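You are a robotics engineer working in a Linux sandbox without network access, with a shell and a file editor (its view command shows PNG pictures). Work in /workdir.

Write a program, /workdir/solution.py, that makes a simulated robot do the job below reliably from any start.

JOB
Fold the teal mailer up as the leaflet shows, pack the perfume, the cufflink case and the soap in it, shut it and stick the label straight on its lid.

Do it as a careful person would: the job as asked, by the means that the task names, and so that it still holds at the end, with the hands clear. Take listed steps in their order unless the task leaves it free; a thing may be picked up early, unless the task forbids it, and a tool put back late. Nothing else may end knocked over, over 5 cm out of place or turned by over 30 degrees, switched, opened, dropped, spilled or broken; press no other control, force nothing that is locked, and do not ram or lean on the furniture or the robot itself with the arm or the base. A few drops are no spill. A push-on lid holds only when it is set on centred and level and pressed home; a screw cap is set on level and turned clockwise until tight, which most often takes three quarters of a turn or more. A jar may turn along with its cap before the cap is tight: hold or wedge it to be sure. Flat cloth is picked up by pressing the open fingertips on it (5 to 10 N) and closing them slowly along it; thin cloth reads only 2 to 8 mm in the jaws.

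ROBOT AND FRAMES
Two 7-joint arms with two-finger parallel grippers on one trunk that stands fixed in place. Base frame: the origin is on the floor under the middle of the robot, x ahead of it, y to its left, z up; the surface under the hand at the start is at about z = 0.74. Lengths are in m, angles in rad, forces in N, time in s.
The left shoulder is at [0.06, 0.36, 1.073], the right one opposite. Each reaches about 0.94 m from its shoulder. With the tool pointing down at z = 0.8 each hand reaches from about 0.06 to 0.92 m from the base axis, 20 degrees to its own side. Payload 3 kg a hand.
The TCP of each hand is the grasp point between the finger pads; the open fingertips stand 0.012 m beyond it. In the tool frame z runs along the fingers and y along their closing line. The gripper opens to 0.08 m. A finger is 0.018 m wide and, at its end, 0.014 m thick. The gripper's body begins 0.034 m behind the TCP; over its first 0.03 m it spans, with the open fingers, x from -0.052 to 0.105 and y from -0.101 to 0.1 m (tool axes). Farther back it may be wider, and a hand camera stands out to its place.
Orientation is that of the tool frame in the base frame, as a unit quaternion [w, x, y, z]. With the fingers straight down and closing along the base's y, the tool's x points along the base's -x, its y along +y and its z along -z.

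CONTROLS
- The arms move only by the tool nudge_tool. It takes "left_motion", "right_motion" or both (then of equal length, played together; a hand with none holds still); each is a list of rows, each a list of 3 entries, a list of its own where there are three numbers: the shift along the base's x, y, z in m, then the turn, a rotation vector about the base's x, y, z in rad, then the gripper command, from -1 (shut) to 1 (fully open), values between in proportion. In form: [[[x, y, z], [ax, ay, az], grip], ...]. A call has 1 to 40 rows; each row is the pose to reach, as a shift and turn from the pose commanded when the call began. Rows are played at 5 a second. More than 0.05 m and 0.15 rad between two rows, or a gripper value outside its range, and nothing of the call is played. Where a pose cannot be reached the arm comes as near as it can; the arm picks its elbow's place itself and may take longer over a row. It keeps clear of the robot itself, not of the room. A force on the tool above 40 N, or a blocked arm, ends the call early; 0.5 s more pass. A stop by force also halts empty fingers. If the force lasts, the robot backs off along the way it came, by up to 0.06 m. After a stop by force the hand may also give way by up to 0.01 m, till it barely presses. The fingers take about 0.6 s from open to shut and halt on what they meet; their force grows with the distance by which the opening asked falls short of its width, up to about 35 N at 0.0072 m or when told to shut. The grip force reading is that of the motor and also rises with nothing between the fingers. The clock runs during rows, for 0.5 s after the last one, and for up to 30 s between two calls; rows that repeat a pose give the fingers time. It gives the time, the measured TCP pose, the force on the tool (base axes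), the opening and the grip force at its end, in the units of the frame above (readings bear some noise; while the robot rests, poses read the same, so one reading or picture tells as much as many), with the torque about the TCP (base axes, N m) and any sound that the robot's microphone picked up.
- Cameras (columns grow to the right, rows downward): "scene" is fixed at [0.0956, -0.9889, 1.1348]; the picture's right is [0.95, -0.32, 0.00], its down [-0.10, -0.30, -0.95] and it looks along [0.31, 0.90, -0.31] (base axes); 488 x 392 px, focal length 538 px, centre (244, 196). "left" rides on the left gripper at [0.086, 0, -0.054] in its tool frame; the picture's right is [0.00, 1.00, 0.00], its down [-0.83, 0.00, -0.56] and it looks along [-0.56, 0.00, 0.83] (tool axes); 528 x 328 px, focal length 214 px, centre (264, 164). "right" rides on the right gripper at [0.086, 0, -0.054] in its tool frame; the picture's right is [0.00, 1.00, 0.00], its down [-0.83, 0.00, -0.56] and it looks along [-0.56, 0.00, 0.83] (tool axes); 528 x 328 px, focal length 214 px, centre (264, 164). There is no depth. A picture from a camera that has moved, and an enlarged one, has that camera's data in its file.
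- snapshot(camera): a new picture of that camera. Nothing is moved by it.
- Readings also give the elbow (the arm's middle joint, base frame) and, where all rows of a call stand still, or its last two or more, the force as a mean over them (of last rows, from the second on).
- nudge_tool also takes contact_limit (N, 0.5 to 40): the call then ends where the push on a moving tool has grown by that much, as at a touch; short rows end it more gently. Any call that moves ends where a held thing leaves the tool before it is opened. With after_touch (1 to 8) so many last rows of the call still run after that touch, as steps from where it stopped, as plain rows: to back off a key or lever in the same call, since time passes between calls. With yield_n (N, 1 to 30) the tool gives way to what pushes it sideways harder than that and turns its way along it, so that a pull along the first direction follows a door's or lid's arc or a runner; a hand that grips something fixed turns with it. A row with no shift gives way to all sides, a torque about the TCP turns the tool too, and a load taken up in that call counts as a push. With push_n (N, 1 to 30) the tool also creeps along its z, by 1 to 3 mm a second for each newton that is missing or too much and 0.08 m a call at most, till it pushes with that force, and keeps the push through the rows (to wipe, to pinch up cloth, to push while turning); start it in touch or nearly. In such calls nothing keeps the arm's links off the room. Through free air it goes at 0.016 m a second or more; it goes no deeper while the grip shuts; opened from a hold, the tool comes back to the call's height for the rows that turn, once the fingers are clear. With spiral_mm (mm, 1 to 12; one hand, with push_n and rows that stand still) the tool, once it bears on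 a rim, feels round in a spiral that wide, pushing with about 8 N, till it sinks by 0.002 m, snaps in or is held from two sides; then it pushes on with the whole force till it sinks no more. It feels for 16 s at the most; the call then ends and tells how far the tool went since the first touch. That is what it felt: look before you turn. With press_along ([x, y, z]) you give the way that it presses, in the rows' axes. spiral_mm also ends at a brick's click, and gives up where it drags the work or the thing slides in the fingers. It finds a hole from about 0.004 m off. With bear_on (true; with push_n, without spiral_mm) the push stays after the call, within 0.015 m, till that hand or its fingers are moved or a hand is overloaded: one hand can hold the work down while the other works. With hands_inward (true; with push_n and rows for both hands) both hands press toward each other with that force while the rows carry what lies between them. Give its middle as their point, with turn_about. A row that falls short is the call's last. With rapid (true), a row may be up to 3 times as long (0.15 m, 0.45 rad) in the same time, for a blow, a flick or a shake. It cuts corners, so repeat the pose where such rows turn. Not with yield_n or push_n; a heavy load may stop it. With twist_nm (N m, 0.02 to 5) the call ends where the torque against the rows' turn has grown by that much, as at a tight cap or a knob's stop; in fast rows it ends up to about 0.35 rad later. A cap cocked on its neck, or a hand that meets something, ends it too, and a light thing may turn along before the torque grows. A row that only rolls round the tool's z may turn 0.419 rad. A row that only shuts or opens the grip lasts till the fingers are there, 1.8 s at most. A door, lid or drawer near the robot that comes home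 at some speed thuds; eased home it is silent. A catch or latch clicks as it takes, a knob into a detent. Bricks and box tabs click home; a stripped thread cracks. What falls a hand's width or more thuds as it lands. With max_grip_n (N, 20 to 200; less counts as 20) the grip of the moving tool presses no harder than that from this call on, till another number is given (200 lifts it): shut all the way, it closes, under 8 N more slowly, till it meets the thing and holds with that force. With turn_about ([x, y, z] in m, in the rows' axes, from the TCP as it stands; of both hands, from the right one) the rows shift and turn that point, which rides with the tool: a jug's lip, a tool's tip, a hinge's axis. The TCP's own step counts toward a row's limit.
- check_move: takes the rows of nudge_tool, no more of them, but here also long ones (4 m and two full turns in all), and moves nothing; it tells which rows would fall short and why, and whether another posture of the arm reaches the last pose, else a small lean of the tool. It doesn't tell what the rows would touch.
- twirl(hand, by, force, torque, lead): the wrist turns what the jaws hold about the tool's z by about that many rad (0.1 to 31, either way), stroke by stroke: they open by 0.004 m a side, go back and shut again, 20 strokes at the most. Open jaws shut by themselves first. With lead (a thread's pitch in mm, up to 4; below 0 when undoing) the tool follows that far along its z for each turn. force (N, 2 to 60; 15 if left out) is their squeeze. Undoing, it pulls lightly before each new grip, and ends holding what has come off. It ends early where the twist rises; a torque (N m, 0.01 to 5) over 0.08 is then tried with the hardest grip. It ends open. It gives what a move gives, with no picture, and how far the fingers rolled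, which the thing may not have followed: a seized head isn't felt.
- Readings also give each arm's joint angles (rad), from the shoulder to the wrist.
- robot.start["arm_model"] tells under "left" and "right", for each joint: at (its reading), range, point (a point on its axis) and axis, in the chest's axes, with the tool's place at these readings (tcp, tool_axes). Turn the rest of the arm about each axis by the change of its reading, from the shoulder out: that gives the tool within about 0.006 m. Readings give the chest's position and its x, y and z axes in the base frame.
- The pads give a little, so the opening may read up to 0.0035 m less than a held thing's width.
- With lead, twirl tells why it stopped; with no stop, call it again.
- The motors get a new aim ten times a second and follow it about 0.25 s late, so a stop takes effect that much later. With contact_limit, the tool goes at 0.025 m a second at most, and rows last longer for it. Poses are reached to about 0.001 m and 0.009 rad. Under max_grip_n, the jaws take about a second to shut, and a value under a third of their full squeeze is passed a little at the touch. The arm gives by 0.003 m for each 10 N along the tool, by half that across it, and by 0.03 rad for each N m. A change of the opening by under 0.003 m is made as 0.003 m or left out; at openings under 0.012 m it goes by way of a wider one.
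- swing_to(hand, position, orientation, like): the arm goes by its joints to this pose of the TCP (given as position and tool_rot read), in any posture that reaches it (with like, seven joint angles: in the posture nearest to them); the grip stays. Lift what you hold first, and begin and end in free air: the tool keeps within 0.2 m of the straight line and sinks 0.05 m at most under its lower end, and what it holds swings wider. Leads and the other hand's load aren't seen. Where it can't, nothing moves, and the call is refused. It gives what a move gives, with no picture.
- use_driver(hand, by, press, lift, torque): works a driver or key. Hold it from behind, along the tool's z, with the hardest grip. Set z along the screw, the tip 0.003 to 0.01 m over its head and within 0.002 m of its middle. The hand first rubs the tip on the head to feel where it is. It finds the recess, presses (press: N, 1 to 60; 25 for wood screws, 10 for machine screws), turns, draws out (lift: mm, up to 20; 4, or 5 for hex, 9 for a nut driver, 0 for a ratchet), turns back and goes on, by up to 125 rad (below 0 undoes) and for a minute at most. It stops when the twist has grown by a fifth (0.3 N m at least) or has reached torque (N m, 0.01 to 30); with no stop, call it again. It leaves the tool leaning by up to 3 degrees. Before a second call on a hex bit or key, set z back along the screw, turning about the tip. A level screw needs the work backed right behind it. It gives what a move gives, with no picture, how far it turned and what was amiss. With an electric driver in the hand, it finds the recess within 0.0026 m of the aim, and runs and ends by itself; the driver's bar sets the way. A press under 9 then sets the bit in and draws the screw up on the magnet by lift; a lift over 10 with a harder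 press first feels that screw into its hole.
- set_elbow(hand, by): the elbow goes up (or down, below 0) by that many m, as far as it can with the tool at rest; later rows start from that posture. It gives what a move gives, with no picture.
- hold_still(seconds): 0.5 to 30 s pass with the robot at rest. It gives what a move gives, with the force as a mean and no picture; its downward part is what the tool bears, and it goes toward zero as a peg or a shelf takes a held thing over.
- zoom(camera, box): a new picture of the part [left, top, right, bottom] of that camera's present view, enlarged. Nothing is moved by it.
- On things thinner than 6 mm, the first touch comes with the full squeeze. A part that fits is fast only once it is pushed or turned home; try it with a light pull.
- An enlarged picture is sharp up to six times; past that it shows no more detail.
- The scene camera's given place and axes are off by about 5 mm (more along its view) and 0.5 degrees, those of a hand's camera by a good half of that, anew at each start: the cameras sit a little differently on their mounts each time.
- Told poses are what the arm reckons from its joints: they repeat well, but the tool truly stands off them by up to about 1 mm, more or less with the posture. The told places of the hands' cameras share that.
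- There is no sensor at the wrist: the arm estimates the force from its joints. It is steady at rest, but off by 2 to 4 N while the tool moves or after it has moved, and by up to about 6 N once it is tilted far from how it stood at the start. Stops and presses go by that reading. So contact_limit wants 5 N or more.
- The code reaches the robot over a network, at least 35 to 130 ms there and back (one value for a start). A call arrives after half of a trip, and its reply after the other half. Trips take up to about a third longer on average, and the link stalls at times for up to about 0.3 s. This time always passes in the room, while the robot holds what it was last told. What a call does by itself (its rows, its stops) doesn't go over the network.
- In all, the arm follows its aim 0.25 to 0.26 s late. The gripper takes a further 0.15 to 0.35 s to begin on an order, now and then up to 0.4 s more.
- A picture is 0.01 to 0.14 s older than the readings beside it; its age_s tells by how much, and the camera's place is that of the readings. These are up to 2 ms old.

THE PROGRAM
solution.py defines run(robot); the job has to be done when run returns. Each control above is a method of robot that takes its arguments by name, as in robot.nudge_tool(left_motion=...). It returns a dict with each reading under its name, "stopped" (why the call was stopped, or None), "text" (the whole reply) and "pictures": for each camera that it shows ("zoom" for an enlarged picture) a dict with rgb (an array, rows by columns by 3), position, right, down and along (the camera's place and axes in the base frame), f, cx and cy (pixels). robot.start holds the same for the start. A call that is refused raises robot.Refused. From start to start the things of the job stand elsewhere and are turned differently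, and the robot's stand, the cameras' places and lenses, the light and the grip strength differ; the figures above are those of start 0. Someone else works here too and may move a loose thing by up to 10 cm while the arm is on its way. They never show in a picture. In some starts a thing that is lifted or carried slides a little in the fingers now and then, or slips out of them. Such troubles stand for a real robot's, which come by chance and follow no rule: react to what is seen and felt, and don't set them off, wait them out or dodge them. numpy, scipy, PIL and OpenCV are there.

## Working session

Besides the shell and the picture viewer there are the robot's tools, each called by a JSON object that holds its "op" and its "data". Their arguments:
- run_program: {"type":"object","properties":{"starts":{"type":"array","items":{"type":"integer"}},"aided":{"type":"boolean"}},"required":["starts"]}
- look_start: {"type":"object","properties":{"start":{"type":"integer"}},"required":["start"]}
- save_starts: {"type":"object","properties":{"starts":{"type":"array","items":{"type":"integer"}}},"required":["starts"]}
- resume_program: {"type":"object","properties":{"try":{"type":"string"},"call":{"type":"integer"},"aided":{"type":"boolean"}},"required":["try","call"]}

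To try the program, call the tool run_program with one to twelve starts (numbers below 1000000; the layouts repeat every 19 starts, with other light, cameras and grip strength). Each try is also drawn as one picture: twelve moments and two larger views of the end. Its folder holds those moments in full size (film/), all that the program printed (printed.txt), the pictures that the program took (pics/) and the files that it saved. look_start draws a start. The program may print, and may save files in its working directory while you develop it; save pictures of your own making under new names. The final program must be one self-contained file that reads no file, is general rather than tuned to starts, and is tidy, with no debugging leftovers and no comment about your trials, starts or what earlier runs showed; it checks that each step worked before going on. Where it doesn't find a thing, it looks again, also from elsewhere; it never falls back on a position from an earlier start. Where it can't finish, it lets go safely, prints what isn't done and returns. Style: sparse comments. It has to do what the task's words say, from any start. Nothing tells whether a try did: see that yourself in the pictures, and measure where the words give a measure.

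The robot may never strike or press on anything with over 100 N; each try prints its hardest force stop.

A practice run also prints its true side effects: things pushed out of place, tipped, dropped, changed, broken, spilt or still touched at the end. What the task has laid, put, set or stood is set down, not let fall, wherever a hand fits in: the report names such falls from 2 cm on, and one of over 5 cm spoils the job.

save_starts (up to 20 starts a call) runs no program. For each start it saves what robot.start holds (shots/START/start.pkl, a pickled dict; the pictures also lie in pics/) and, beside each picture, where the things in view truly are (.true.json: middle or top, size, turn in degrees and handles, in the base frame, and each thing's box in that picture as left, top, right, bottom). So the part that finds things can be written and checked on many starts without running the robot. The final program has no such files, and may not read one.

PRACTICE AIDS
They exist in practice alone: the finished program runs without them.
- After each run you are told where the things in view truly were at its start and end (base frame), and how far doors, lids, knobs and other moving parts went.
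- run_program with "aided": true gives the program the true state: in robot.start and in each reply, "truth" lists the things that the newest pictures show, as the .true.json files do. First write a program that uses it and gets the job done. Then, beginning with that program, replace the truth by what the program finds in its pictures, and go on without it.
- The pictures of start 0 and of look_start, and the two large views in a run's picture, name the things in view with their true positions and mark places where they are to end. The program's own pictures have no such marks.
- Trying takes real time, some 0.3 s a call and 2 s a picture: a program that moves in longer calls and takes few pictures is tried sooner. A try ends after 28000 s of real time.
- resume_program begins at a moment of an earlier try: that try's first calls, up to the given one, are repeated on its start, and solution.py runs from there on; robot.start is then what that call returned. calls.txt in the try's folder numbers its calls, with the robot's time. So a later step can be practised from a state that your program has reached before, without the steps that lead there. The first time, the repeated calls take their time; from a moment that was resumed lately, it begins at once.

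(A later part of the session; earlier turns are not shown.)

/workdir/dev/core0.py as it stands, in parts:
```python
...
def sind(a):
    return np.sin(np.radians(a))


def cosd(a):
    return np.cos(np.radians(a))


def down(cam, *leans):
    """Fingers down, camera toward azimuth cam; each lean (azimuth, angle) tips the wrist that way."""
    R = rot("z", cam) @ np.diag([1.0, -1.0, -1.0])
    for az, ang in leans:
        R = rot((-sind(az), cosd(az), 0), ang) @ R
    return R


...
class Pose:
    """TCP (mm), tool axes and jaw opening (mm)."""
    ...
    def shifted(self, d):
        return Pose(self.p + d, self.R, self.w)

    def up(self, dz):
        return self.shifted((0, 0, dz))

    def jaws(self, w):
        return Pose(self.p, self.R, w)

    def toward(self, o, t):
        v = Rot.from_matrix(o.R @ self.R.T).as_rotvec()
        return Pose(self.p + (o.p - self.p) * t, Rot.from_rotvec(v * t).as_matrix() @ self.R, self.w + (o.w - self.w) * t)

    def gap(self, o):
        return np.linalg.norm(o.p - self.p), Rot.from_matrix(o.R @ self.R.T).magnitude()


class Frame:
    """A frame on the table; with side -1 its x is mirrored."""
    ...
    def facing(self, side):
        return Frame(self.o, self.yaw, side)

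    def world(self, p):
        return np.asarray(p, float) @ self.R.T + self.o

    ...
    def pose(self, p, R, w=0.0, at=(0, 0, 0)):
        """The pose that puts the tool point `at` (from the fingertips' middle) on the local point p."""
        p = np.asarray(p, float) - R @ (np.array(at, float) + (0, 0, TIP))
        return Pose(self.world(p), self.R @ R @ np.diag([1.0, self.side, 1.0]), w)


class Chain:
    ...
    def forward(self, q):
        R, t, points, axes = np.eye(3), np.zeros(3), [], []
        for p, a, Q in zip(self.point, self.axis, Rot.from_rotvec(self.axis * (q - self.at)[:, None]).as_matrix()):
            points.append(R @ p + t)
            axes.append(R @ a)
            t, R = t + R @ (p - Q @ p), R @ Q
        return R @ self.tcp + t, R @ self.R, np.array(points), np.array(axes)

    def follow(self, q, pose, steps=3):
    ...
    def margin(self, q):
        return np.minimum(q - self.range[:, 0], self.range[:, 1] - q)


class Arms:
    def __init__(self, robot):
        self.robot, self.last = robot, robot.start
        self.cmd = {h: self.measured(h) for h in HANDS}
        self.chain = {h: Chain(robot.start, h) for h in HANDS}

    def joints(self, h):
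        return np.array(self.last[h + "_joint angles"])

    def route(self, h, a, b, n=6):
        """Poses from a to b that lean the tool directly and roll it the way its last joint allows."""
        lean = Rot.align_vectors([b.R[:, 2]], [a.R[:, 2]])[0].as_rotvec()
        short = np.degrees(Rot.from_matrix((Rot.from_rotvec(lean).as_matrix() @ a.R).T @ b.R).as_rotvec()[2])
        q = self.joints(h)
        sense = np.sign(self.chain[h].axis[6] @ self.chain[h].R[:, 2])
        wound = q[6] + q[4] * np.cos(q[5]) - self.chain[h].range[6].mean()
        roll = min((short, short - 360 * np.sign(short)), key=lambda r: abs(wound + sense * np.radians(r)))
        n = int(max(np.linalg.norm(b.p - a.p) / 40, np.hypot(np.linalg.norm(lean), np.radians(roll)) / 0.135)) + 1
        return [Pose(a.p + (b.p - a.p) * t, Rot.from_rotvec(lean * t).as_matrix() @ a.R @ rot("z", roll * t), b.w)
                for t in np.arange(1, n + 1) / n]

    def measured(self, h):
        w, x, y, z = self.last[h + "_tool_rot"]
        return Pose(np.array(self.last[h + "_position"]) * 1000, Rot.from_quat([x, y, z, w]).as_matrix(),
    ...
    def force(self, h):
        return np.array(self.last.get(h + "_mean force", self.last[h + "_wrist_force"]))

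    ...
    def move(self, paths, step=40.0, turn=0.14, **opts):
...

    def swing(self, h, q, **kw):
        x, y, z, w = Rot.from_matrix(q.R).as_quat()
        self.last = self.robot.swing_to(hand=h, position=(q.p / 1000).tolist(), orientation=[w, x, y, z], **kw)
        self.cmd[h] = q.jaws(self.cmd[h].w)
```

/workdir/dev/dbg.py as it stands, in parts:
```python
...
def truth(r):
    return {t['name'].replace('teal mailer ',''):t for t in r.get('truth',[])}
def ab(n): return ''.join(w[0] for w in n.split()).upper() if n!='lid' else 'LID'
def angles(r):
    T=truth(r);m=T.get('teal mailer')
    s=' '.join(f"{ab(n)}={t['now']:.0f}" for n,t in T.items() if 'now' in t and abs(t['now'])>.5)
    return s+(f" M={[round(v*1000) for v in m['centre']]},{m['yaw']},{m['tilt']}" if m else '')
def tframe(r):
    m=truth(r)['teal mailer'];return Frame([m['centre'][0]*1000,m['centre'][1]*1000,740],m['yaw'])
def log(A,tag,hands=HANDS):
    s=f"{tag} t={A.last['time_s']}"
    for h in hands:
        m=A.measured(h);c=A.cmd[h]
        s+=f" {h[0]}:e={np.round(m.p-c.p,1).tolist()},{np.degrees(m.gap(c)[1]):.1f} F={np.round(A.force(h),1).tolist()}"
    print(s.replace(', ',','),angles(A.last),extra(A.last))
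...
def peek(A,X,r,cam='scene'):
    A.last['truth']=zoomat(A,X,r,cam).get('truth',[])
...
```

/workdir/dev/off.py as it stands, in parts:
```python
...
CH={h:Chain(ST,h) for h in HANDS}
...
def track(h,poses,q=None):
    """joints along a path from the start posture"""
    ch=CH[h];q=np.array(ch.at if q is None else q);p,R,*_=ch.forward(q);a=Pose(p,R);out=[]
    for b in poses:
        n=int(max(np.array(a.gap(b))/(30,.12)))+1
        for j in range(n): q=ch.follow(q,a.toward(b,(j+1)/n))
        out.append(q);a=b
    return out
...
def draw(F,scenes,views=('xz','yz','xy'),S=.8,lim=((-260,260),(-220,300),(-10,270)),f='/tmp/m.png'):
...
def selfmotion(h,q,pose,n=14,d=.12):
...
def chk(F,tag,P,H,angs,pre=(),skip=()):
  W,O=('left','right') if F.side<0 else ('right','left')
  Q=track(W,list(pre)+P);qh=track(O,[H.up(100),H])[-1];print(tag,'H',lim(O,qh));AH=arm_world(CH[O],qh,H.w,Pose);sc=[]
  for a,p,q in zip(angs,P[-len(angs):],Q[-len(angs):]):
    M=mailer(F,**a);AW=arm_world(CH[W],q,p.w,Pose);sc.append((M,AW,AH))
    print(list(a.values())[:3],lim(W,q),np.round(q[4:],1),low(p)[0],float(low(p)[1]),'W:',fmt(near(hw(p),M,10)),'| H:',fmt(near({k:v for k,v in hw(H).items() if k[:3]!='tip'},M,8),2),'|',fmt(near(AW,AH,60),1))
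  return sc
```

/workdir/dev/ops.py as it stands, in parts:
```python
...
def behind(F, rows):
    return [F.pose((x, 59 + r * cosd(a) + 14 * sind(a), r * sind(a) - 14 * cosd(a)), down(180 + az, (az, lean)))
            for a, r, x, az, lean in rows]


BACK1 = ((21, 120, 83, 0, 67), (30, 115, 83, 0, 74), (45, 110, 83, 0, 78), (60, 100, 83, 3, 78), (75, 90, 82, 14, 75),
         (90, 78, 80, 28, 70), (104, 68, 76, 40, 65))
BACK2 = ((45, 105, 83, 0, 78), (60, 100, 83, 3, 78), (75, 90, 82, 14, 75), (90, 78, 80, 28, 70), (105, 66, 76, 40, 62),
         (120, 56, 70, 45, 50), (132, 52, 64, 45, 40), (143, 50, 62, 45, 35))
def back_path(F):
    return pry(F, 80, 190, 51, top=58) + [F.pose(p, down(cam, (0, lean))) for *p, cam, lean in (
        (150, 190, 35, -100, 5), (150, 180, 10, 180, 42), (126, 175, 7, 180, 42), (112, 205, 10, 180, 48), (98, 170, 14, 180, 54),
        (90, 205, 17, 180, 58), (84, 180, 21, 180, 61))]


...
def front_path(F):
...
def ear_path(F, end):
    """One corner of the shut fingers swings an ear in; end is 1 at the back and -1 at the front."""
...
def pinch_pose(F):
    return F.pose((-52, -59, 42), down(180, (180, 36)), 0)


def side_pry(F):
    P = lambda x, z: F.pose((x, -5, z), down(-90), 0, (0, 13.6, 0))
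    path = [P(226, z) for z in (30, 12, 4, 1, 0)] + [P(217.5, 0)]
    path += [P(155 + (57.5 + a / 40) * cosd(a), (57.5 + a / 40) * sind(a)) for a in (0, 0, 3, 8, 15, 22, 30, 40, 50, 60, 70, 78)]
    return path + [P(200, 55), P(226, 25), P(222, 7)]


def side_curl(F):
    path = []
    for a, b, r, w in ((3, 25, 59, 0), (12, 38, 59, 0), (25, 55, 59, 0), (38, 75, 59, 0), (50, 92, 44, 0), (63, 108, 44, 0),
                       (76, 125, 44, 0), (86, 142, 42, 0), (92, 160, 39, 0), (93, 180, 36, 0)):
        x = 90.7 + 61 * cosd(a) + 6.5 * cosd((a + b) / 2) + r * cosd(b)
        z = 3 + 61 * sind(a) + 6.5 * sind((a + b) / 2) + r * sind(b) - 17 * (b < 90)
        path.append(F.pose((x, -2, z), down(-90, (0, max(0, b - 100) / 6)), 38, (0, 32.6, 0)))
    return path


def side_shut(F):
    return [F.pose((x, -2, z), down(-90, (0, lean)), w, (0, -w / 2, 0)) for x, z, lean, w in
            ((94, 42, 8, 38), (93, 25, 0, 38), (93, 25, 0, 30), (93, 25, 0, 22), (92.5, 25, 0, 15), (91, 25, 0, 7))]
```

```bash
cd /workdir; cat > /tmp/t.py <<'E'
from off import *
exec(open('/workdir/dev/ops.py').read())
def best(h,P):
    q0=track(h,[P[0]])[-1];out=[]
    for q in selfmotion(h,q0,P[0],n=6,d=.3):
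        if CH[h].margin(q).min()<0: continue
        Q=track(h,P,q);m=np.array([CH[h].margin(x) for x in Q]).min(0)
        e=CH[h].forward(q)[2][3]
        out.append(f"{abs(e[1]):.0f}:j{m.argmin()+1}={m.min():.2f}")
    return ' '.join(out)
for cx,cy in((440,-20),(500,-20),(440,60),(540,-60)):
    F=Frame((cx,cy,740),-90,1);h='right';print(cx,cy)
    for n,P in(('back',back_path(F)+behind(F,BACK1)),('B2',behind(F,BACK2)),('front',front_path(F)),('be',ear_path(F,1)),('fe',ear_path(F,-1)),('side',side_pry(F)+side_curl(F)+side_shut(F)),('pinch',[pinch_pose(F.facing(-1))]),('holdB',[F.pose((203,0,3),down(0),76)])):
        print('  ',n,best(h,[P[0].up(80)]+P))
E
./py /tmp/t.py
```

```text
440 -20
   back 461:j2=-0.01 430:j2=0.10 400:j2=0.21 372:j2=0.33 347:j2=0.50 323:j2=0.67 301:j2=0.82 279:j2=0.89 257:j2=0.91 233:j2=0.91 208:j2=0.89 180:j2=0.86 151:j2=0.79
   B2 543:j2=0.55 512:j2=0.66 477:j2=0.76 442:j4=0.81 409:j4=0.82 378:j4=0.83 351:j4=0.84 323:j4=0.85 296:j4=0.86 267:j4=0.88 235:j2=0.88 200:j2=0.77 164:j2=0.58
   front 254:j3=0.12 272:j3=-0.12 286:j4=0.22 295:j4=0.21 301:j4=0.21 306:j4=0.21 311:j4=0.21 314:j4=0.21 318:j4=0.21 322:j4=0.21 326:j4=0.21 332:j4=0.21 340:j4=0.21
   be 482:j6=-0.24 454:j6=-0.48 424:j6=-0.71 395:j5=-0.13 370:j5=0.03 348:j5=0.22 329:j6=0.24 310:j6=0.17 291:j6=0.51 271:j4=0.58 247:j4=0.57 218:j4=0.56 183:j4=0.55
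   fe 239:j3=0.12 264:j3=-0.02 283:j7=-0.17 297:j7=-0.24 308:j7=-0.38 317:j4=0.14 325:j4=0.14 332:j4=0.14 339:j4=0.14 347:j4=0.14 356:j4=0.15 366:j4=0.15 380:j4=0.16
   side 313:j4=0.27 324:j4=0.27 330:j4=0.27 334:j4=0.27 336:j4=0.27 339:j4=0.27 340:j4=0.27 342:j4=0.27 344:j4=0.27 347:j4=0.27 350:j4=0.27 355:j4=0.27 364:j4=0.27
   pinch 326:j4=0.36 315:j4=0.37 311:j4=0.37 308:j4=0.37 306:j4=0.37 304:j4=0.37 303:j4=0.37 301:j4=0.37 300:j4=0.37 298:j4=0.37 295:j4=0.37 291:j4=0.37 283:j4=0.37
   holdB 409:j4=0.36 383:j4=0.35 364:j4=0.34 351:j4=0.33 340:j4=0.33 332:j4=0.33 324:j4=0.32 317:j4=0.32 310:j4=0.33 301:j4=0.33 290:j4=0.33 276:j4=0.34 256:j4=0.35
500 -20
   back 456:j2=-0.07 429:j2=0.06 401:j2=0.19 373:j2=0.33 347:j2=0.48 322:j2=0.62 297:j2=0.73 273:j2=0.77 248:j2=0.79 222:j2=0.78 196:j2=0.76 169:j2=0.73 142:j2=0.63
   B2 539:j2=0.43 513:j2=0.54 483:j2=0.64 450:j2=0.73 417:j2=0.81 386:j2=0.86 356:j2=0.89 327:j2=0.89 298:j2=0.88 268:j2=0.84 236:j2=0.77 203:j2=0.65 170:j2=0.46
   front 338:j4=0.35 320:j4=0.34 311:j4=0.34 306:j4=0.34 304:j4=0.34 302:j4=0.34 300:j4=0.34 299:j4=0.34 298:j4=0.34 296:j4=0.34 294:j4=0.34 292:j4=0.34 289:j4=0.34
   be 506:j6=0.32 481:j6=0.31 454:j6=0.29 425:j6=-0.21 396:j6=0.12 369:j6=0.05 345:j6=0.48 321:j6=0.60 298:j6=0.64 274:j6=0.70 248:j4=0.73 218:j4=0.72 185:j4=0.71
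   fe 324:j7=0.25 320:j7=0.26 319:j4=0.30 318:j4=0.30 318:j4=0.30 318:j4=0.30 317:j4=0.30 317:j4=0.30 317:j4=0.30 317:j4=0.30 317:j4=0.30 316:j4=0.30 316:j4=0.30
   side 420:j4=0.48 393:j4=0.47 375:j4=0.46 361:j4=0.46 351:j4=0.46 343:j4=0.46 335:j4=0.46 327:j4=0.46 319:j4=0.46 310:j4=0.46 297:j4=0.46 280:j4=0.47 256:j4=0.48
   pinch 390:j4=0.45 363:j4=0.48 341:j4=0.49 325:j4=0.50 314:j4=0.50 305:j4=0.50 297:j4=0.51 290:j4=0.51 283:j4=0.51 274:j4=0.51 264:j4=0.51 249:j4=0.51 227:j4=0.52
   holdB 456:j4=0.57 423:j4=0.55 395:j4=0.53 373:j4=0.52 355:j4=0.51 339:j4=0.51 324:j4=0.51 311:j4=0.51 296:j4=0.51 281:j4=0.51 264:j4=0.52 243:j4=0.53 217:j4=0.55
440 60
   back 429:j2=-0.13 402:j2=-0.03 374:j2=0.07 347:j2=0.17 321:j2=0.30 298:j2=0.50 275:j2=0.70 253:j2=0.83 230:j2=0.87 207:j2=0.87 183:j2=0.86 157:j2=0.81 130:j2=0.73
   B2 511:j2=0.45 485:j2=0.57 453:j2=0.68 418:j2=0.78 385:j2=0.86 354:j2=0.92 325:j2=0.96 298:j4=0.97 271:j2=0.97 243:j2=0.94 213:j5=0.88 181:j5=0.78 147:j2=0.62
   front 347:j4=0.46 324:j4=0.44 306:j4=0.42 294:j4=0.42 287:j4=0.41 282:j4=0.41 278:j4=0.41 274:j4=0.40 271:j4=0.41 268:j4=0.41 265:j4=0.41 261:j4=0.41 255:j4=0.41
   be 458:j6=-0.10 437:j6=-0.33 413:j6=-0.56 387:j6=-0.77 359:j5=-0.22 334:j5=-0.05 312:j6=0.14 292:j6=0.11 273:j6=0.03 253:j6=0.57 231:j6=0.62 206:j4=0.67 176:j4=0.66
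   fe 322:j7=0.02 310:j7=-0.03 304:j7=-0.02 303:j7=0.01 302:j7=0.10 301:j4=0.30 300:j4=0.30 300:j4=0.30 300:j4=0.30 299:j4=0.30 299:j4=0.30 298:j4=0.30 297:j4=0.30
   side 370:j4=0.37 349:j4=0.36 338:j4=0.36 331:j4=0.36 327:j4=0.36 324:j4=0.36 321:j4=0.36 318:j4=0.36 315:j4=0.36 312:j4=0.36 308:j4=0.36 303:j4=0.36 293:j4=0.36
   pinch 359:j6=0.19 338:j4=0.51 315:j4=0.52 299:j4=0.52 287:j4=0.52 279:j4=0.52 272:j4=0.52 265:j4=0.52 259:j4=0.52 252:j4=0.52 245:j4=0.52 234:j4=0.52 219:j4=0.52
   holdB 421:j4=0.49 389:j4=0.47 363:j4=0.46 343:j4=0.45 328:j4=0.44 315:j4=0.44 304:j4=0.43 293:j4=0.43 283:j4=0.43 271:j4=0.44 259:j4=0.44 243:j4=0.45 224:j4=0.46
540 -60
   back 463:j2=-0.06 438:j2=0.08 412:j2=0.22 385:j2=0.36 359:j2=0.49 333:j2=0.60 308:j2=0.66 283:j2=0.69 257:j2=0.70 231:j2=0.69 205:j2=0.67 179:j2=0.64 154:j2=0.54
   B2 548:j2=0.38 524:j2=0.48 496:j2=0.58 465:j2=0.67 434:j2=0.74 403:j2=0.79 373:j2=0.81 343:j2=0.82 314:j2=0.80 283:j2=0.76 252:j2=0.67 221:j2=0.55 191:j2=0.36
   front 356:j4=0.37 336:j4=0.36 324:j4=0.36 317:j4=0.36 313:j4=0.36 310:j4=0.36 308:j4=0.36 306:j4=0.36 303:j4=0.36 301:j4=0.36 298:j4=0.36 293:j4=0.36 287:j4=0.36
   be 531:j6=0.44 505:j6=0.45 478:j6=0.46 449:j6=0.49 419:j6=0.56 391:j6=0.60 364:j6=0.64 339:j6=0.69 314:j6=0.73 287:j6=0.79 259:j4=0.80 229:j4=0.79 196:j4=0.78
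   fe 374:j4=0.37 354:j4=0.36 342:j4=0.35 335:j4=0.35 330:j4=0.35 327:j4=0.35 324:j4=0.35 321:j4=0.35 318:j4=0.35 314:j4=0.35 310:j4=0.35 304:j4=0.35 293:j4=0.36
   side 453:j4=0.60 423:j4=0.58 400:j4=0.57 382:j4=0.57 367:j4=0.57 354:j4=0.56 342:j4=0.56 330:j4=0.56 316:j4=0.57 301:j4=0.57 282:j4=0.58 258:j4=0.59 228:j4=0.60
   pinch 417:j4=0.49 389:j4=0.51 364:j4=0.53 345:j4=0.54 331:j4=0.55 319:j4=0.55 309:j4=0.56 300:j4=0.56 289:j4=0.56 278:j4=0.57 264:j4=0.57 244:j4=0.57 216:j4=0.58
   holdB 482:j4=0.67 448:j4=0.65 418:j4=0.63 393:j4=0.62 372:j4=0.61 353:j4=0.61 336:j4=0.60 319:j4=0.60 302:j4=0.61 283:j4=0.61 262:j4=0.62 238:j4=0.63 209:j4=0.65
```

```bash
cd /workdir; python3 - <<'E'
s=open('dev/core0.py').read()
if 'def postures' not in s:
    s=s.replace('''        return np.minimum(q - self.range[:, 0], self.range[:, 1] - q)
''','''        return np.minimum(q - self.range[:, 0], self.range[:, 1] - q)

    def trace(self, q, path):
        """The joint angles along a path, as the arm would pick them."""
        a, out = Pose(*self.forward(q)[:2]), []
        for b in path:
            n = int(max(np.array(a.gap(b)) / (40, 0.15))) + 1
            for i in range(n):
                q = self.follow(q, a.toward(b, (i + 1) / n), 2)
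                out.append(q)
            a = b
        return np.array(out)

    def postures(self, q, n=5, step=0.35):
        """Other joint angles that leave the tool where it is."""
        pose, out = Pose(*self.forward(q)[:2]), []
        for sign in (1, -1):
            x, way = q, None
            for _ in range(n):
                p, _, points, axes = self.forward(x)
                v = np.linalg.svd(np.vstack([np.cross(axes, p - points).T / 300, axes.T]))[2][-1]
                way = v * (sign if way is None else np.sign(v @ way))
                x = self.follow(x + step * way, pose)
                out.append(x)
        return out
''')
    s=s.replace('''    def swing(self, h, q, **kw):''','''    def prepare(self, h, path):
        """In free air, take a posture from which the path stays inside the joints' ranges."""
        chain, now = self.chain[h], self.joints(h)

        def worth(q):
            Q = chain.trace(q, path)
            return min(0.5, np.delete(chain.margin(Q), 3, 1).min()) - 0.1 * np.abs(Q[:, 4]).max() - 0.05 * np.linalg.norm(q - now)

        stay = worth(now)
        if stay < 0.3:
            score, q = max(((worth(q), q) for q in chain.postures(now)), key=lambda s: s[0])
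            print('prepare',h,round(stay,2),round(score,2),np.round(now,1),np.round(q,1))
            if score > stay + 0.08:
                self.swing(h, self.cmd[h], like=q.tolist())

    def swing(self, h, q, **kw):''')
    open('dev/core0.py','w').write(s)
E
cat > dev/e4.py <<'E'
import time
def main(A,robot):
    W,H='right','left'
    F=tframe(robot.start);A.cmd[H]=pinch_pose(Frame((440,-20,740),-90)).up(-3)
    P=ear_path(F,-1)
    A.move({W:[A.cmd[W].shifted(F.R@d) for d in((20,14,0),(45,15,0),(70,0,0),(70,0,110))]});log(A,'up')
    P=side_pry(F);t=time.process_time()
    A.prepare(W,P+side_curl(F));print(time.process_time()-t);log(A,'prep');print(A.joints(W))
    A.move({W:A.route(W,A.cmd[W],P[0].up(60))})
    peek(A,F.world((90,0,30)),120)
    A.move({W:P[:6]});log(A,'down',[W])
    A.move({W:P[6:13]});log(A,'pry',[W])
    A.move({W:P[13:-3]});log(A,'pry',[W])
    peek(A,F.world((90,0,30)),120)
    A.move({W:P[-3:]});log(A,'re',[W])
    for i,q in enumerate(side_curl(F)):
        A.move({W:q},step=12);log(A,f'c{i}',[W])
        if i%3==0: peek(A,F.world((90,0,30)),120)
E
./mk dev/ops.py dev/e4.py
```

```text
(no output)
```

{"op": "resume_program", "data": {"try": "028_start6", "call": 78, "aided": true}}

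```text
start 6: the program ran to its end; ended at 145 s after 1 calls; force stops 0; side effects: gift mailer front is still touched; picture: runs/029_start6/film.png
truly, at the start (base frame, m): teal mailer middle [0.433, -0.085, 0.741], turned -94.0 degrees; perfume middle [0.56, 0.192, 0.751], turned -163.0 degrees; teal mailer inside top [0.437, -0.085, 0.743], turned -94.0 degrees; cufflink case middle [0.374, 0.243, 0.75], turned 105.0 degrees; soap middle [0.468, 0.248, 0.749], turned 98.0 degrees; label middle [0.567, -0.399, 0.815], turned -77.0 degrees; teal mailer left inner wall middle [0.446, 0.104, 0.741], turned to 0.0 degrees (shut 90.0, open 0.0); teal mailer left wall top middle [0.443, 0.071, 0.741], turned to 0.0 degrees (shut 90.0, open 0.0); teal mailer left back ear middle [0.528, 0.023, 0.741], turned to 0.0 degrees (shut 90.0, open 0.0); teal mailer left outer wall middle [0.441, 0.037, 0.741], turned to -0.0 degrees (shut 90.0, open 0.0); leaflet middle [0.808, 0.16, 0.873], turned -77.0 degrees; teal mailer right back ear middle [0.513, -0.204, 0.741], turned to 0.0 degrees (shut 90.0, open 0.0); teal mailer right outer wall middle [0.425, -0.206, 0.741], turned to -0.0 degrees (shut 90.0, open 0.0); teal mailer right wall top middle [0.422, -0.24, 0.741], turned to 0.0 degrees (shut 90.0, open 0.0); teal mailer left lid wing middle [0.618, 0.005, 0.741], turned to 0.0 degrees (shut 90.0, open 0.0); teal mailer right inner wall middle [0.42, -0.273, 0.741], turned to 0.0 degrees (shut 90.0, open 0.0)
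truly, at the end (base frame, m): teal mailer middle [0.442, -0.018, 0.741], turned -90.0 degrees; teal mailer inside top [0.446, -0.018, 0.743], turned -90.0 degrees; cufflink case middle [0.374, 0.243, 0.75], turned 105.0 degrees; soap middle [0.468, 0.248, 0.749], turned 98.0 degrees; label middle [0.567, -0.399, 0.815], turned -77.0 degrees; teal mailer left front ear middle [0.408, 0.077, 0.771], turned to 73.5 degrees (shut 90.0, open 0.0); teal mailer front wall middle [0.382, -0.018, 0.772], turned to 89.8 degrees (shut 90.0, open 0.0); teal mailer right front ear middle [0.407, -0.113, 0.771], turned to 73.8 degrees (shut 90.0, open 0.0); teal mailer right wall top middle [0.441, -0.173, 0.742], turned to -0.1 degrees (shut 90.0, open 0.0); teal mailer right outer wall middle [0.441, -0.14, 0.742], turned to 0.1 degrees (shut 90.0, open 0.0); teal mailer right inner wall middle [0.441, -0.207, 0.742], turned to 0.1 degrees (shut 90.0, open 0.0); teal mailer right back ear middle [0.49, -0.113, 0.779], turned to 73.3 degrees (shut 90.0, open 0.0); teal mailer left outer wall middle [0.442, 0.104, 0.742], turned to 0.1 degrees (shut 90.0, open 0.0); teal mailer left back ear middle [0.49, 0.077, 0.778], turned to 72.3 degrees (shut 90.0, open 0.0); teal mailer left wall top middle [0.442, 0.137, 0.742], turned to 0.0 degrees (shut 90.0, open 0.0); teal mailer back wall middle [0.513, -0.018, 0.769], turned to 65.1 degrees (shut 90.0, open 0.0)
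truly, parts that move: teal mailer left inner wall turns from 90 (shut) to 0 (open) degrees: 0 at the start, 0 to 0 on the way, 0 at the end; teal mailer left wall top turns from 90 (shut) to 0 (open) degrees: 0 at the start, 0 to 0 on the way, 0 at the end; teal mailer left back ear turns from 90 (shut) to 0 (open) degrees: 0 at the start, -1.3 to 136.6 on the way, 72.3 at the end; teal mailer left outer wall turns from 90 (shut) to 0 (open) degrees: -0 at the start, -0 to 0.1 on the way, 0.1 at the end; teal mailer right back ear turns from 90 (shut) to 0 (open) degrees: 0 at the start, -1.3 to 136.5 on the way, 73.3 at the end; teal mailer right outer wall turns from 90 (shut) to 0 (open) degrees: -0 at the start, -0.1 to 0.5 on the way, 0.1 at the end; teal mailer right wall top turns from 90 (shut) to 0 (open) degrees: 0 at the start, -0.2 to 0 on the way, -0.1 at the end; teal mailer left lid wing turns from 90 (shut) to 0 (open) degrees: 0 at the start, 0 to 22.4 on the way, 22.2 at the end
resync right [ -1.3  -0.  -82.3]
TROUBLE call 1 right hand out of reach, approached as far as the arm can: row 4 (row 4: joint 5, 6 at its end (1 is at the shoulder); short by 0.009 m and 0.0 rad)
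```

```bash
cd /workdir; python3 - <<'E'
s=open('dev/e4.py').read()
a=s.index("    P=ear_path");b=s.index("    P=side_pry")
s=s[:a]+'''    q=A.cmd[W].up(100);like=A.chain[W].follow([0.1,0.4,0.1,2.5,0,0.2,-0.5],q,12)
    A.swing(W,q,like=like.tolist());log(A,'swung');print(np.round(like,2),A.joints(W))
'''+s[b:]
open('dev/e4.py','w').write(s)
E
./mk dev/ops.py dev/e4.py
```

```text
(no output)
```

{"op": "resume_program", "data": {"try": "029_start6", "call": 79, "aided": true}}

```text
start 6: the program ran to its end; ended at 171 s after 23 calls; force stops 0; side effects: gift mailer front is still touched; picture: runs/030_start6/film.png
truly, at the start (base frame, m): teal mailer middle [0.433, -0.085, 0.741], turned -94.0 degrees; perfume middle [0.56, 0.192, 0.751], turned -163.0 degrees; teal mailer inside top [0.437, -0.085, 0.743], turned -94.0 degrees; cufflink case middle [0.374, 0.243, 0.75], turned 105.0 degrees; soap middle [0.468, 0.248, 0.749], turned 98.0 degrees; label middle [0.567, -0.399, 0.815], turned -77.0 degrees; teal mailer left inner wall middle [0.446, 0.104, 0.741], turned to 0.0 degrees (shut 90.0, open 0.0); teal mailer left wall top middle [0.443, 0.071, 0.741], turned to 0.0 degrees (shut 90.0, open 0.0); teal mailer left back ear middle [0.528, 0.023, 0.741], turned to 0.0 degrees (shut 90.0, open 0.0); teal mailer left outer wall middle [0.441, 0.037, 0.741], turned to -0.0 degrees (shut 90.0, open 0.0); leaflet middle [0.808, 0.16, 0.873], turned -77.0 degrees; teal mailer right back ear middle [0.513, -0.204, 0.741], turned to 0.0 degrees (shut 90.0, open 0.0); teal mailer right outer wall middle [0.425, -0.206, 0.741], turned to -0.0 degrees (shut 90.0, open 0.0); teal mailer right wall top middle [0.422, -0.24, 0.741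], turned to 0.0 degrees (shut 90.0, open 0.0); teal mailer left lid wing middle [0.618, 0.005, 0.741], turned to 0.0 degrees (shut 90.0, open 0.0); teal mailer right inner wall middle [0.42, -0.273, 0.741], turned to 0.0 degrees (shut 90.0, open 0.0)
truly, at the end (base frame, m): teal mailer middle [0.442, -0.018, 0.741], turned -90.0 degrees; perfume middle [0.56, 0.192, 0.751], turned -163.0 degrees; teal mailer inside top [0.446, -0.018, 0.743], turned -90.0 degrees; cufflink case middle [0.374, 0.243, 0.75], turned 105.0 degrees; soap middle [0.468, 0.248, 0.749], turned 98.0 degrees; label middle [0.567, -0.399, 0.815], turned -77.0 degrees; teal mailer left front ear middle [0.408, 0.077, 0.771], turned to 73.5 degrees (shut 90.0, open 0.0); teal mailer right front ear middle [0.408, -0.113, 0.771], turned to 73.7 degrees (shut 90.0, open 0.0); teal mailer front wall middle [0.383, -0.018, 0.772], turned to 89.8 degrees (shut 90.0, open 0.0); teal mailer right back ear middle [0.49, -0.113, 0.779], turned to 73.3 degrees (shut 90.0, open 0.0); teal mailer right outer wall middle [0.442, -0.139, 0.742], turned to 0.1 degrees (shut 90.0, open 0.0); teal mailer left outer wall middle [0.442, 0.104, 0.742], turned to 0.1 degrees (shut 90.0, open 0.0); teal mailer right wall top middle [0.442, -0.173, 0.742], turned to 0.4 degrees (shut 90.0, open 0.0); teal mailer left back ear middle [0.491, 0.077, 0.778], turned to 72.3 degrees (shut 90.0, open 0.0); teal mailer right inner wall middle [0.442, -0.202, 0.758], turned to 31.6 degrees (shut 90.0, open 0.0); teal mailer back wall middle [0.514, -0.018, 0.769], turned to 65.1 degrees (shut 90.0, open 0.0)
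truly, parts that move: teal mailer left inner wall turns from 90 (shut) to 0 (open) degrees: 0 at the start, 0 to 0 on the way, 0 at the end; teal mailer left wall top turns from 90 (shut) to 0 (open) degrees: 0 at the start, 0 to 0 on the way, 0 at the end; teal mailer left back ear turns from 90 (shut) to 0 (open) degrees: 0 at the start, 0 to 72.3 on the way, 72.3 at the end; teal mailer left outer wall turns from 90 (shut) to 0 (open) degrees: -0 at the start, -0 to 0.1 on the way, 0.1 at the end; teal mailer right back ear turns from 90 (shut) to 0 (open) degrees: 0 at the start, 0 to 73.3 on the way, 73.3 at the end; teal mailer right outer wall turns from 90 (shut) to 0 (open) degrees: -0 at the start, -0 to 9.6 on the way, 0.1 at the end; teal mailer right wall top turns from 90 (shut) to 0 (open) degrees: 0 at the start, -0.1 to 13.9 on the way, 0.4 at the end; teal mailer left lid wing turns from 90 (shut) to 0 (open) degrees: 0 at the start, 0 to 0 on the way, 0 at the end
swung t=149.2 l:e=[1.8,0.4,3.8],0.3 F=[0.6,0.4,14.2] r:e=[-0.4,0.8,0.1],0.2 F=[-0.2,0.8,-0.5] LFE=74 FW=90 LBE=72 BW=65 RFE=74 RBE=73 M=[442, -18, 742],-90.0,0 
[ 0.03 -0.15  0.45  2.68  0.45  0.66 -0.58] [-0.051 -0.155  0.531  2.679  0.461  0.67  -0.592]
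0.012446524999999986
prep t=149.2 l:e=[1.8,0.4,3.8],0.3 F=[0.6,0.4,14.2] r:e=[-0.4,0.8,0.1],0.2 F=[-0.2,0.8,-0.5] LFE=74 FW=90 LBE=72 BW=65 RFE=74 RBE=73 M=[442, -18, 742],-90.0,0 
[-0.051 -0.155  0.531  2.679  0.461  0.67  -0.592]
down t=154.1 r:e=[0.1,0.1,0.6],0.3 F=[-1.0,0.8,0.1] LFE=74 FW=90 LBE=72 RFE=74 BW=65 RBE=73 M=[442, -18, 742],-90.0,0 
pry t=156.2 r:e=[0.6,-3.1,0.6],0.4 F=[2.2,-7.9,1.9] RIW=14 LFE=74 FW=90 RWT=14 LBE=72 RFE=74 RBE=73 BW=65 M=[442, -17, 742],-90.0,0 
pry t=157.8 r:e=[0.4,-0.2,2.2],0.2 F=[-2.2,-3.0,4.9] RIW=68 LFE=74 FW=90 RWT=11 RFE=74 RBE=73 LBE=72 M=[442, -17, 741],-90.0,0 
re t=159.3 r:e=[0.2,-0.2,0.3],0.2 F=[-1.8,0.6,0.7] LFE=74 RIW=32 FW=90 LBE=72 BW=65 RFE=74 RBE=73 M=[442, -17, 741],-90.0,0 
c0 t=160.8 r:e=[0.4,-0.0,0.0],0.2 F=[-0.8,-0.7,-0.1] LFE=74 FW=90 RIW=32 LBE=72 BW=65 RFE=74 M=[442, -17, 741],-90.0,0 
c1 t=161.9 r:e=[-0.0,-0.2,0.0],0.2 F=[-1.0,-0.4,0.3] LFE=74 RIW=36 FW=90 RWT=3 LBE=72 ROW=4 BW=65 RFE=74 RBE=73 M=[442, -17, 742],-90.0,0 
c2 t=163.1 r:e=[-0.4,0.2,0.0],0.2 F=[-1.5,-0.2,-1.2] LFE=74 RIW=48 FW=90 RWT=7 LBE=72 ROW=10 RFE=74 RBE=73 BW=65 M=[442, -17, 742],-90.0,0 
c3 t=164.3 r:e=[-0.1,0.5,-0.2],0.1 F=[-1.1,-1.1,0.1] LFE=74 FW=90 RIW=32 LBE=72 RFE=74 RBE=73 M=[442, -17, 741],-90.0,0 
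c4 t=165.6 r:e=[-0.1,-0.0,-0.1],0.2 F=[-1.1,0.6,-0.9] LFE=74 FW=90 RIW=32 RFE=74 RBE=73 LBE=72 M=[442, -18, 742],-90.0,0 
c5 t=166.8 r:e=[-0.1,0.2,0.2],0.2 F=[-1.2,-0.3,0.1] LFE=74 FW=90 RFE=74 RBE=73 RIW=32 LBE=72 M=[442, -18, 742],-90.0,0 
c6 t=168.0 r:e=[0.6,-0.1,0.6],0.1 F=[-0.4,-0.8,0.1] LFE=74 FW=90 RFE=74 RBE=73 LBE=72 RIW=32 M=[442, -18, 742],-90.0,0 
c7 t=169.2 r:e=[0.2,-0.1,0.0],0.3 F=[-1.8,0.1,0.0] LFE=74 FW=90 RFE=74 RBE=73 LBE=72 RIW=32 M=[442, -18, 741],-90.0,0 
c8 t=170.2 r:e=[0.5,-0.3,0.7],0.2 F=[-1.4,0.3,0.2] LFE=74 FW=90 RFE=74 RBE=73 LBE=72 RIW=32 M=[442, -18, 742],-90.0,0 
c9 t=171.1 r:e=[0.3,0.4,0.4],0.2 F=[-0.8,-0.8,0.4] LFE=74 RFE=74 FW=90 RBE=73 LBE=72 RIW=32 BW=65 M=[442, -18, 742],-90.0,0
```

```bash
cd /workdir; ./zs 3 0.9; grep -n . runs/030_start6/calls.txt | sed -n '80,92p'
```

```text
80:80 149.2 s swing_to
81:81 151.9 s nudge_tool
82:82 152.0 s snapshot
83:83 152.1 s zoom
84:84 154.1 s nudge_tool
85:85 156.2 s nudge_tool
86:86 157.8 s nudge_tool
87:87 157.9 s zoom
88:88 159.3 s nudge_tool
89:89 160.8 s nudge_tool
90:90 160.9 s zoom
91:91 161.9 s nudge_tool
92:92 163.1 s nudge_tool
```

View /tmp/m.png

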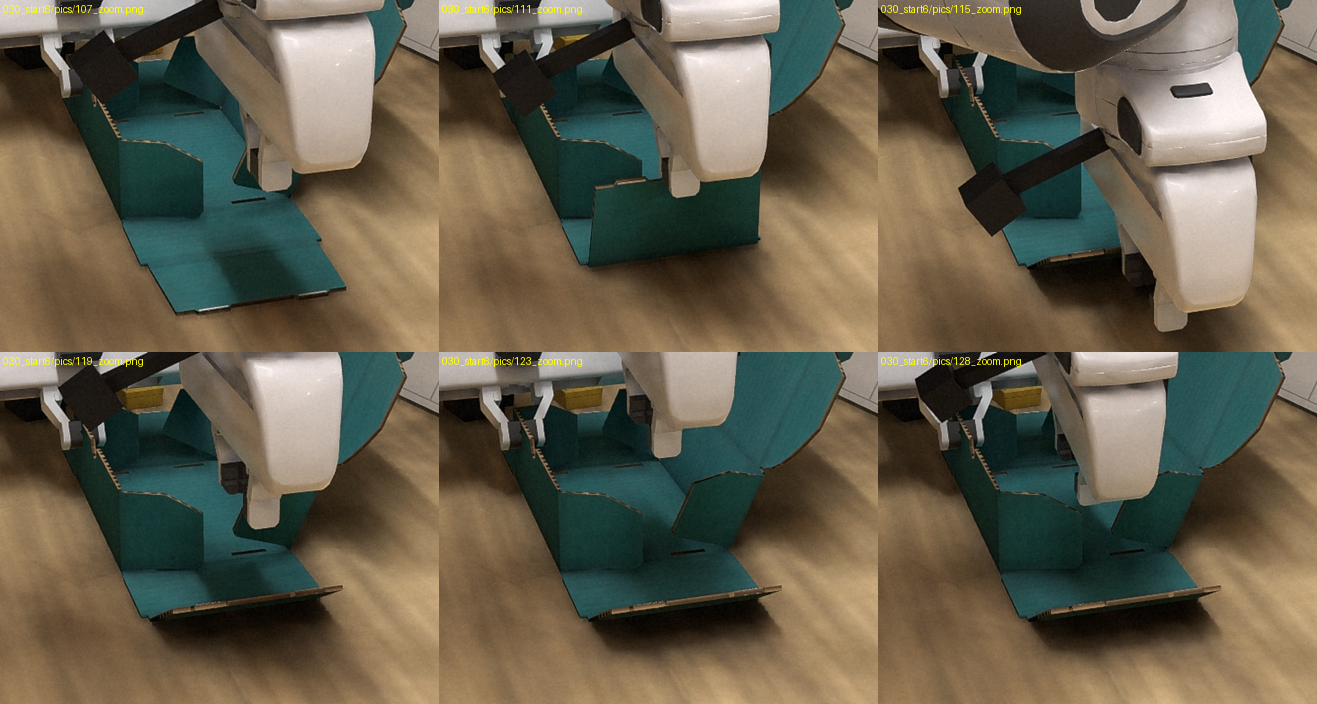

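```bash
cd /workdir; python3 - <<'E'
s=open('dev/ops.py').read()
a=s.index('def side_curl')
s=s[:a].replace("    return path + [P(200, 55), P(226, 25), P(222, 7)]","    return path + [P(185, 64), P(215, 58)]").replace("50, 60, 70, 78)]","50, 60, 70, 80)]")+'''def inner_point(a, b, r):
    """A point on the inner wall's outer face, with the outer wall raised by a and the inner one by b."""
    top = a + 0.42 * (b - a)
    return (90.7 + 61.3 * cosd(a) + 6.5 * cosd(top) + r * cosd(b) + 1.5 * sind(b), -2,
            1.5 + 61.3 * sind(a) + 6.5 * sind(top) + r * sind(b) - 1.5 * cosd(b))


def side_curl(F, w=54):
    P = lambda a, b, r, lean, y, z: F.pose(inner_point(a, b, r), down(-90, (0, lean)), w, (0, w / 2 + y, z))
    path = [P(a, b, 59, lean, 20, -27) for a, b, lean in ((0, 30, 0), (3, 48, 4), (9, 64, 8), (16, 78, 12))]
    path = [path[0].shifted(F.R @ d) for d in ((18, 0, 40), (14, 0, 10), (10, 0, 0))] + path
    path += [P(a, b, 31, lean, 13.5, 0) for a, b, lean in ((26, 94, 16), (38, 110, 22), (50, 126, 28), (62, 144, 34))]
    return path + [P(70, 162, 18, 35, 0, 0)]


def side_shut(F):
    """The outer finger backs the outer wall while the inner one rolls the inner wall down."""
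    path = []
    for a, b, r, lean in ((72, 165, 18, 35), (84, 182, 19, 33), (90, 200, 21, 27), (90, 220, 24, 19), (90, 238, 29, 10), (90, 252, 36, 3),
                          (90, 262, 38, 0), (90, 270, 38, 0)):
        p, R = np.array(inner_point(a, b, r)), down(-90, (0, lean))
        out = np.array((sind(a), 0, -cosd(a)))
        w = (((90.7, 0, 1.5) - p) @ out + 1.5) / -(R[:, 1] @ out)
        path.append(F.pose(p, R, w, (0, w / 2, 0)))
    return path
'''
open('dev/ops.py','w').write(s)
E
cat > /tmp/t.py <<'E'
from off import *
exec(open('/workdir/dev/ops.py').read())
F=Frame((440,-20,740),-90,1)
ab=[(0,30),(3,48),(9,64),(16,78),(26,94),(38,110),(50,126),(62,144),(70,162),(72,165),(84,182),(90,200),(90,220),(90,238),(90,252),(90,262),(90,270)]
P=side_curl(F)+side_shut(F);print([round(p.w) for p in P])
sc=chk(F,'side',P,pinch_pose(F),[dict(ROW=a,RWT=round(.42*(b-a)),RIW=round(.58*(b-a)),FW=90,BW=75,RFE=max(73,a),RBE=max(73,a),LFE=73,LBE=73) for a,b in ab])
draw(F,sc[0:1]+sc[3:4]+sc[6:],views=('xz',),S=1.2,lim=((-10,300),(-220,300),(-10,190)))
E
./py /tmp/t.py
```

```text
[54, 54, 54, 54, 54, 54, 54, 54, 54, 54, 54, 54, 25, 28, 30, 28, 24, 20, 14, 9]
side H j4:0.54
[0, 13, 17] j4:0.33 [0.  0.1 0.2] tip+ 4.1 W: fin+/RIW:-2 | H: fin+/FW:6 fin-/FW:6 | 
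[3, 19, 26] j4:0.31 [0.1 0.1 0.1] tip- 16.9 W: fin+/RIW:-2 | H: fin+/FW:6 fin-/FW:6 | 
[9, 23, 32] j4:0.31 [0.2 0.1 0. ] tip- 28.0 W: fin+/RIW:-2 tip+/RIW:9 | H: fin+/FW:6 fin-/FW:6 | 
[16, 26, 36] j4:0.31 [ 0.3  0.1 -0.1] tip- 35.5 W: fin+/RIW:-1 tip+/RIW:6 | H: fin+/FW:6 fin-/FW:6 | 
[26, 29, 39] j4:0.32 [ 0.4  0.1 -0.1] tip- 42.4 W: tip+/RIW:0 fin+/RIW:3 | H: fin+/FW:6 fin-/FW:6 | 
[38, 30, 42] j4:0.33 [ 0.5  0.1 -0.3] tip- 44.6 W: tip+/RIW:-0 | H: fin+/FW:6 fin-/FW:6 | 
[50, 32, 44] j4:0.34 [ 0.6  0.1 -0.3] tip- 42.8 W: tip+/RIW:0 | H: fin+/FW:6 fin-/FW:6 | 
[62, 34, 48] j4:0.36 [ 0.6  0.  -0.4] tip- 36.2 W: tip+/RIW:-0 | H: fin+/FW:6 fin-/FW:6 | 
[70, 39, 53] j4:0.37 [ 0.6  0.  -0.4] tip- 33.5 W: tip+/RIW:0 | H: fin+/FW:6 fin-/FW:6 | 
[72, 39, 54] j4:0.38 [ 0.6  0.  -0.4] tip- 50.0 W: tip+/RIW:-0 tip-/ROW:-0 tip-/RWT:1 tip-/RIW:7 | H: fin+/FW:6 fin-/FW:6 | 
[84, 41, 57] j4:0.40 [ 0.6  0.  -0.3] tip- 46.1 W: tip+/RIW:-0 tip-/ROW:-0 tip-/RWT:5 tip-/RFE:7 | H: fin+/FW:6 fin-/FW:6 | 
[90, 46, 64] j4:0.43 [ 0.6  0.  -0.2] tip- 41.9 W: tip+/RIW:-0 tip-/ROW:-0 tip-/RFE:4 tip-/RWT:8 | H: fin+/FW:6 fin-/FW:6 | 
[90, 55, 75] j4:0.45 [ 0.6  0.1 -0.1] tip- 38.9 W: tip+/RIW:0 tip-/ROW:-0 tip-/RFE:3 tip-/RWT:8 | H: fin+/FW:6 fin-/FW:6 | body/cw:52
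[90, 62, 86] j4:0.48 [0.4 0.2 0.2] tip- 35.5 W: tip+/RIW:-0 tip-/ROW:-0 tip-/RFE:3 tip-/RBE:7 | H: fin+/FW:6 fin-/FW:6 | body/cw:41
[90, 68, 94] j4:0.51 [0.2 0.2 0.5] tip- 29.7 W: tip+/RIW:0 tip-/ROW:-0 tip-/RFE:3 tip-/RBE:6 | H: fin+/FW:6 fin-/FW:6 | body/cw:36
[90, 72, 100] j4:0.52 [0.1 0.3 0.5] tip+ 27.4 W: tip+/RIW:0 tip-/ROW:-0 tip-/RFE:3 tip-/RBE:5 | H: fin+/FW:6 fin-/FW:6 | body/cw:35
[90, 76, 104] j4:0.52 [0.1 0.3 0.5] tip+ 26.4 W: tip+/RIW:-0 tip-/ROW:-0 tip+/RFE:3 tip-/RFE:3 | H: fin+/FW:6 fin-/FW:6 | body/cw:37
```

View /tmp/m.png

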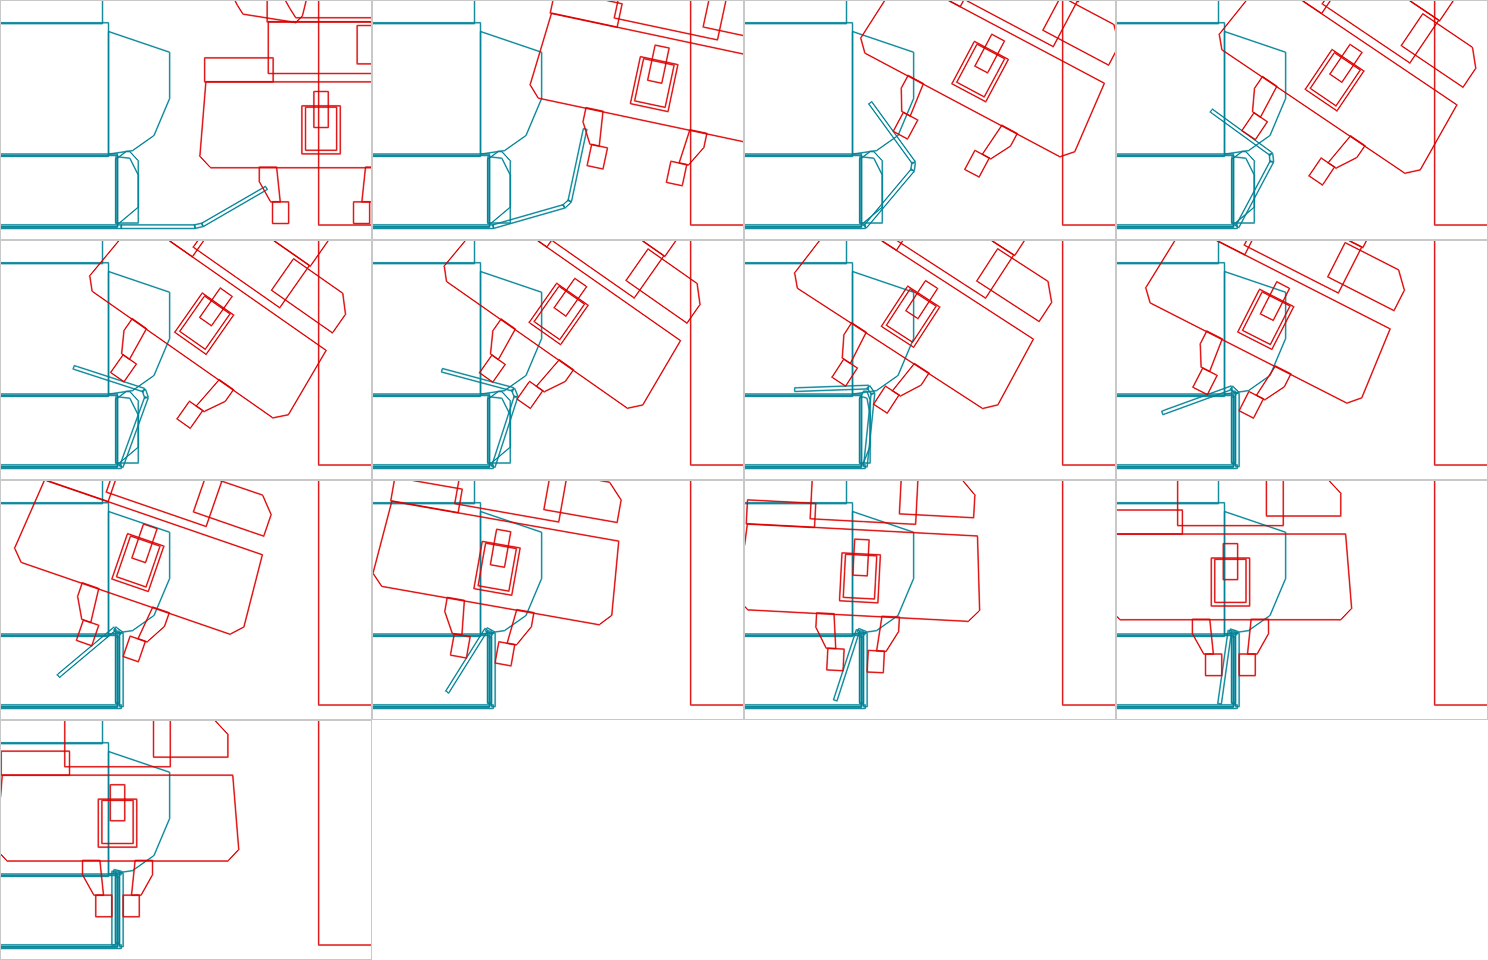

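```bash
cd /workdir; sed -i 's/def side_curl(F, w=54)/def side_curl(F, w=42)/' dev/ops.py; python3 - <<'E'
s=open('dev/dbg.py').read()
a=s.index('def angles');b=s.index('def tframe')
s=s[:a]+'''_seen={}
def angles(r):
    T=truth(r);m=T.get('teal mailer');v={ab(n):round(t['now']) for n,t in T.items() if 'now' in t}
    s=' '.join(f"{n}={a}" for n,a in v.items() if abs(a-_seen.get(n,0))>=1);_seen.update(v)
    if m:
        M=np.r_[np.array(m['centre'])*1000,m['yaw'],m['tilt']]
        if np.abs(M-_seen.get('M',0)).max()>1.5: _seen['M']=M;s+=' M='+','.join(f'{x:.0f}' for x in M)
    return s
'''+s[b:]
s=s.replace('''s+=f" {h[0]}:e={np.round(m.p-c.p,1).tolist()},{np.degrees(m.gap(c)[1]):.1f} F={np.round(A.force(h),1).tolist()}"''','''s+=f" {h[0]}:F={np.round(A.force(h)).astype(int).tolist()} w={m.w:.0f}"''')
open('dev/dbg.py','w').write(s)
E
cat > dev/e4.py <<'E'
def main(A,robot):
    W,H='right','left'
    F=Frame((442,-18,740),-90);A.cmd[H]=pinch_pose(Frame((440,-20,740),-90)).up(-3)
    P=side_curl(F)
    A.move({W:P[:3]})
    for i,q in enumerate(P[3:]):
        A.move({W:q},step=12);log(A,f'c{i}',[W])
    peek(A,F.world((90,0,30)),100)
    for i,q in enumerate(side_shut(F)):
        A.move({W:[q,q]},step=8);log(A,f's{i}',[W])
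        if i in(2,5,7): peek(A,F.world((90,0,30)),70);peek(A,F.world((80,0,20)),50,W)
    A.move({W:q.jaws(0)});log(A,'sq',[W])
    A.move({W:q.jaws(40)});log(A,'op',[W])
    A.move({W:q.jaws(40).up(70)});log(A,'up',[W])
    peek(A,F.world((70,0,30)),90)
E
./mk dev/ops.py dev/e4.py
```

```text
(no output)
```

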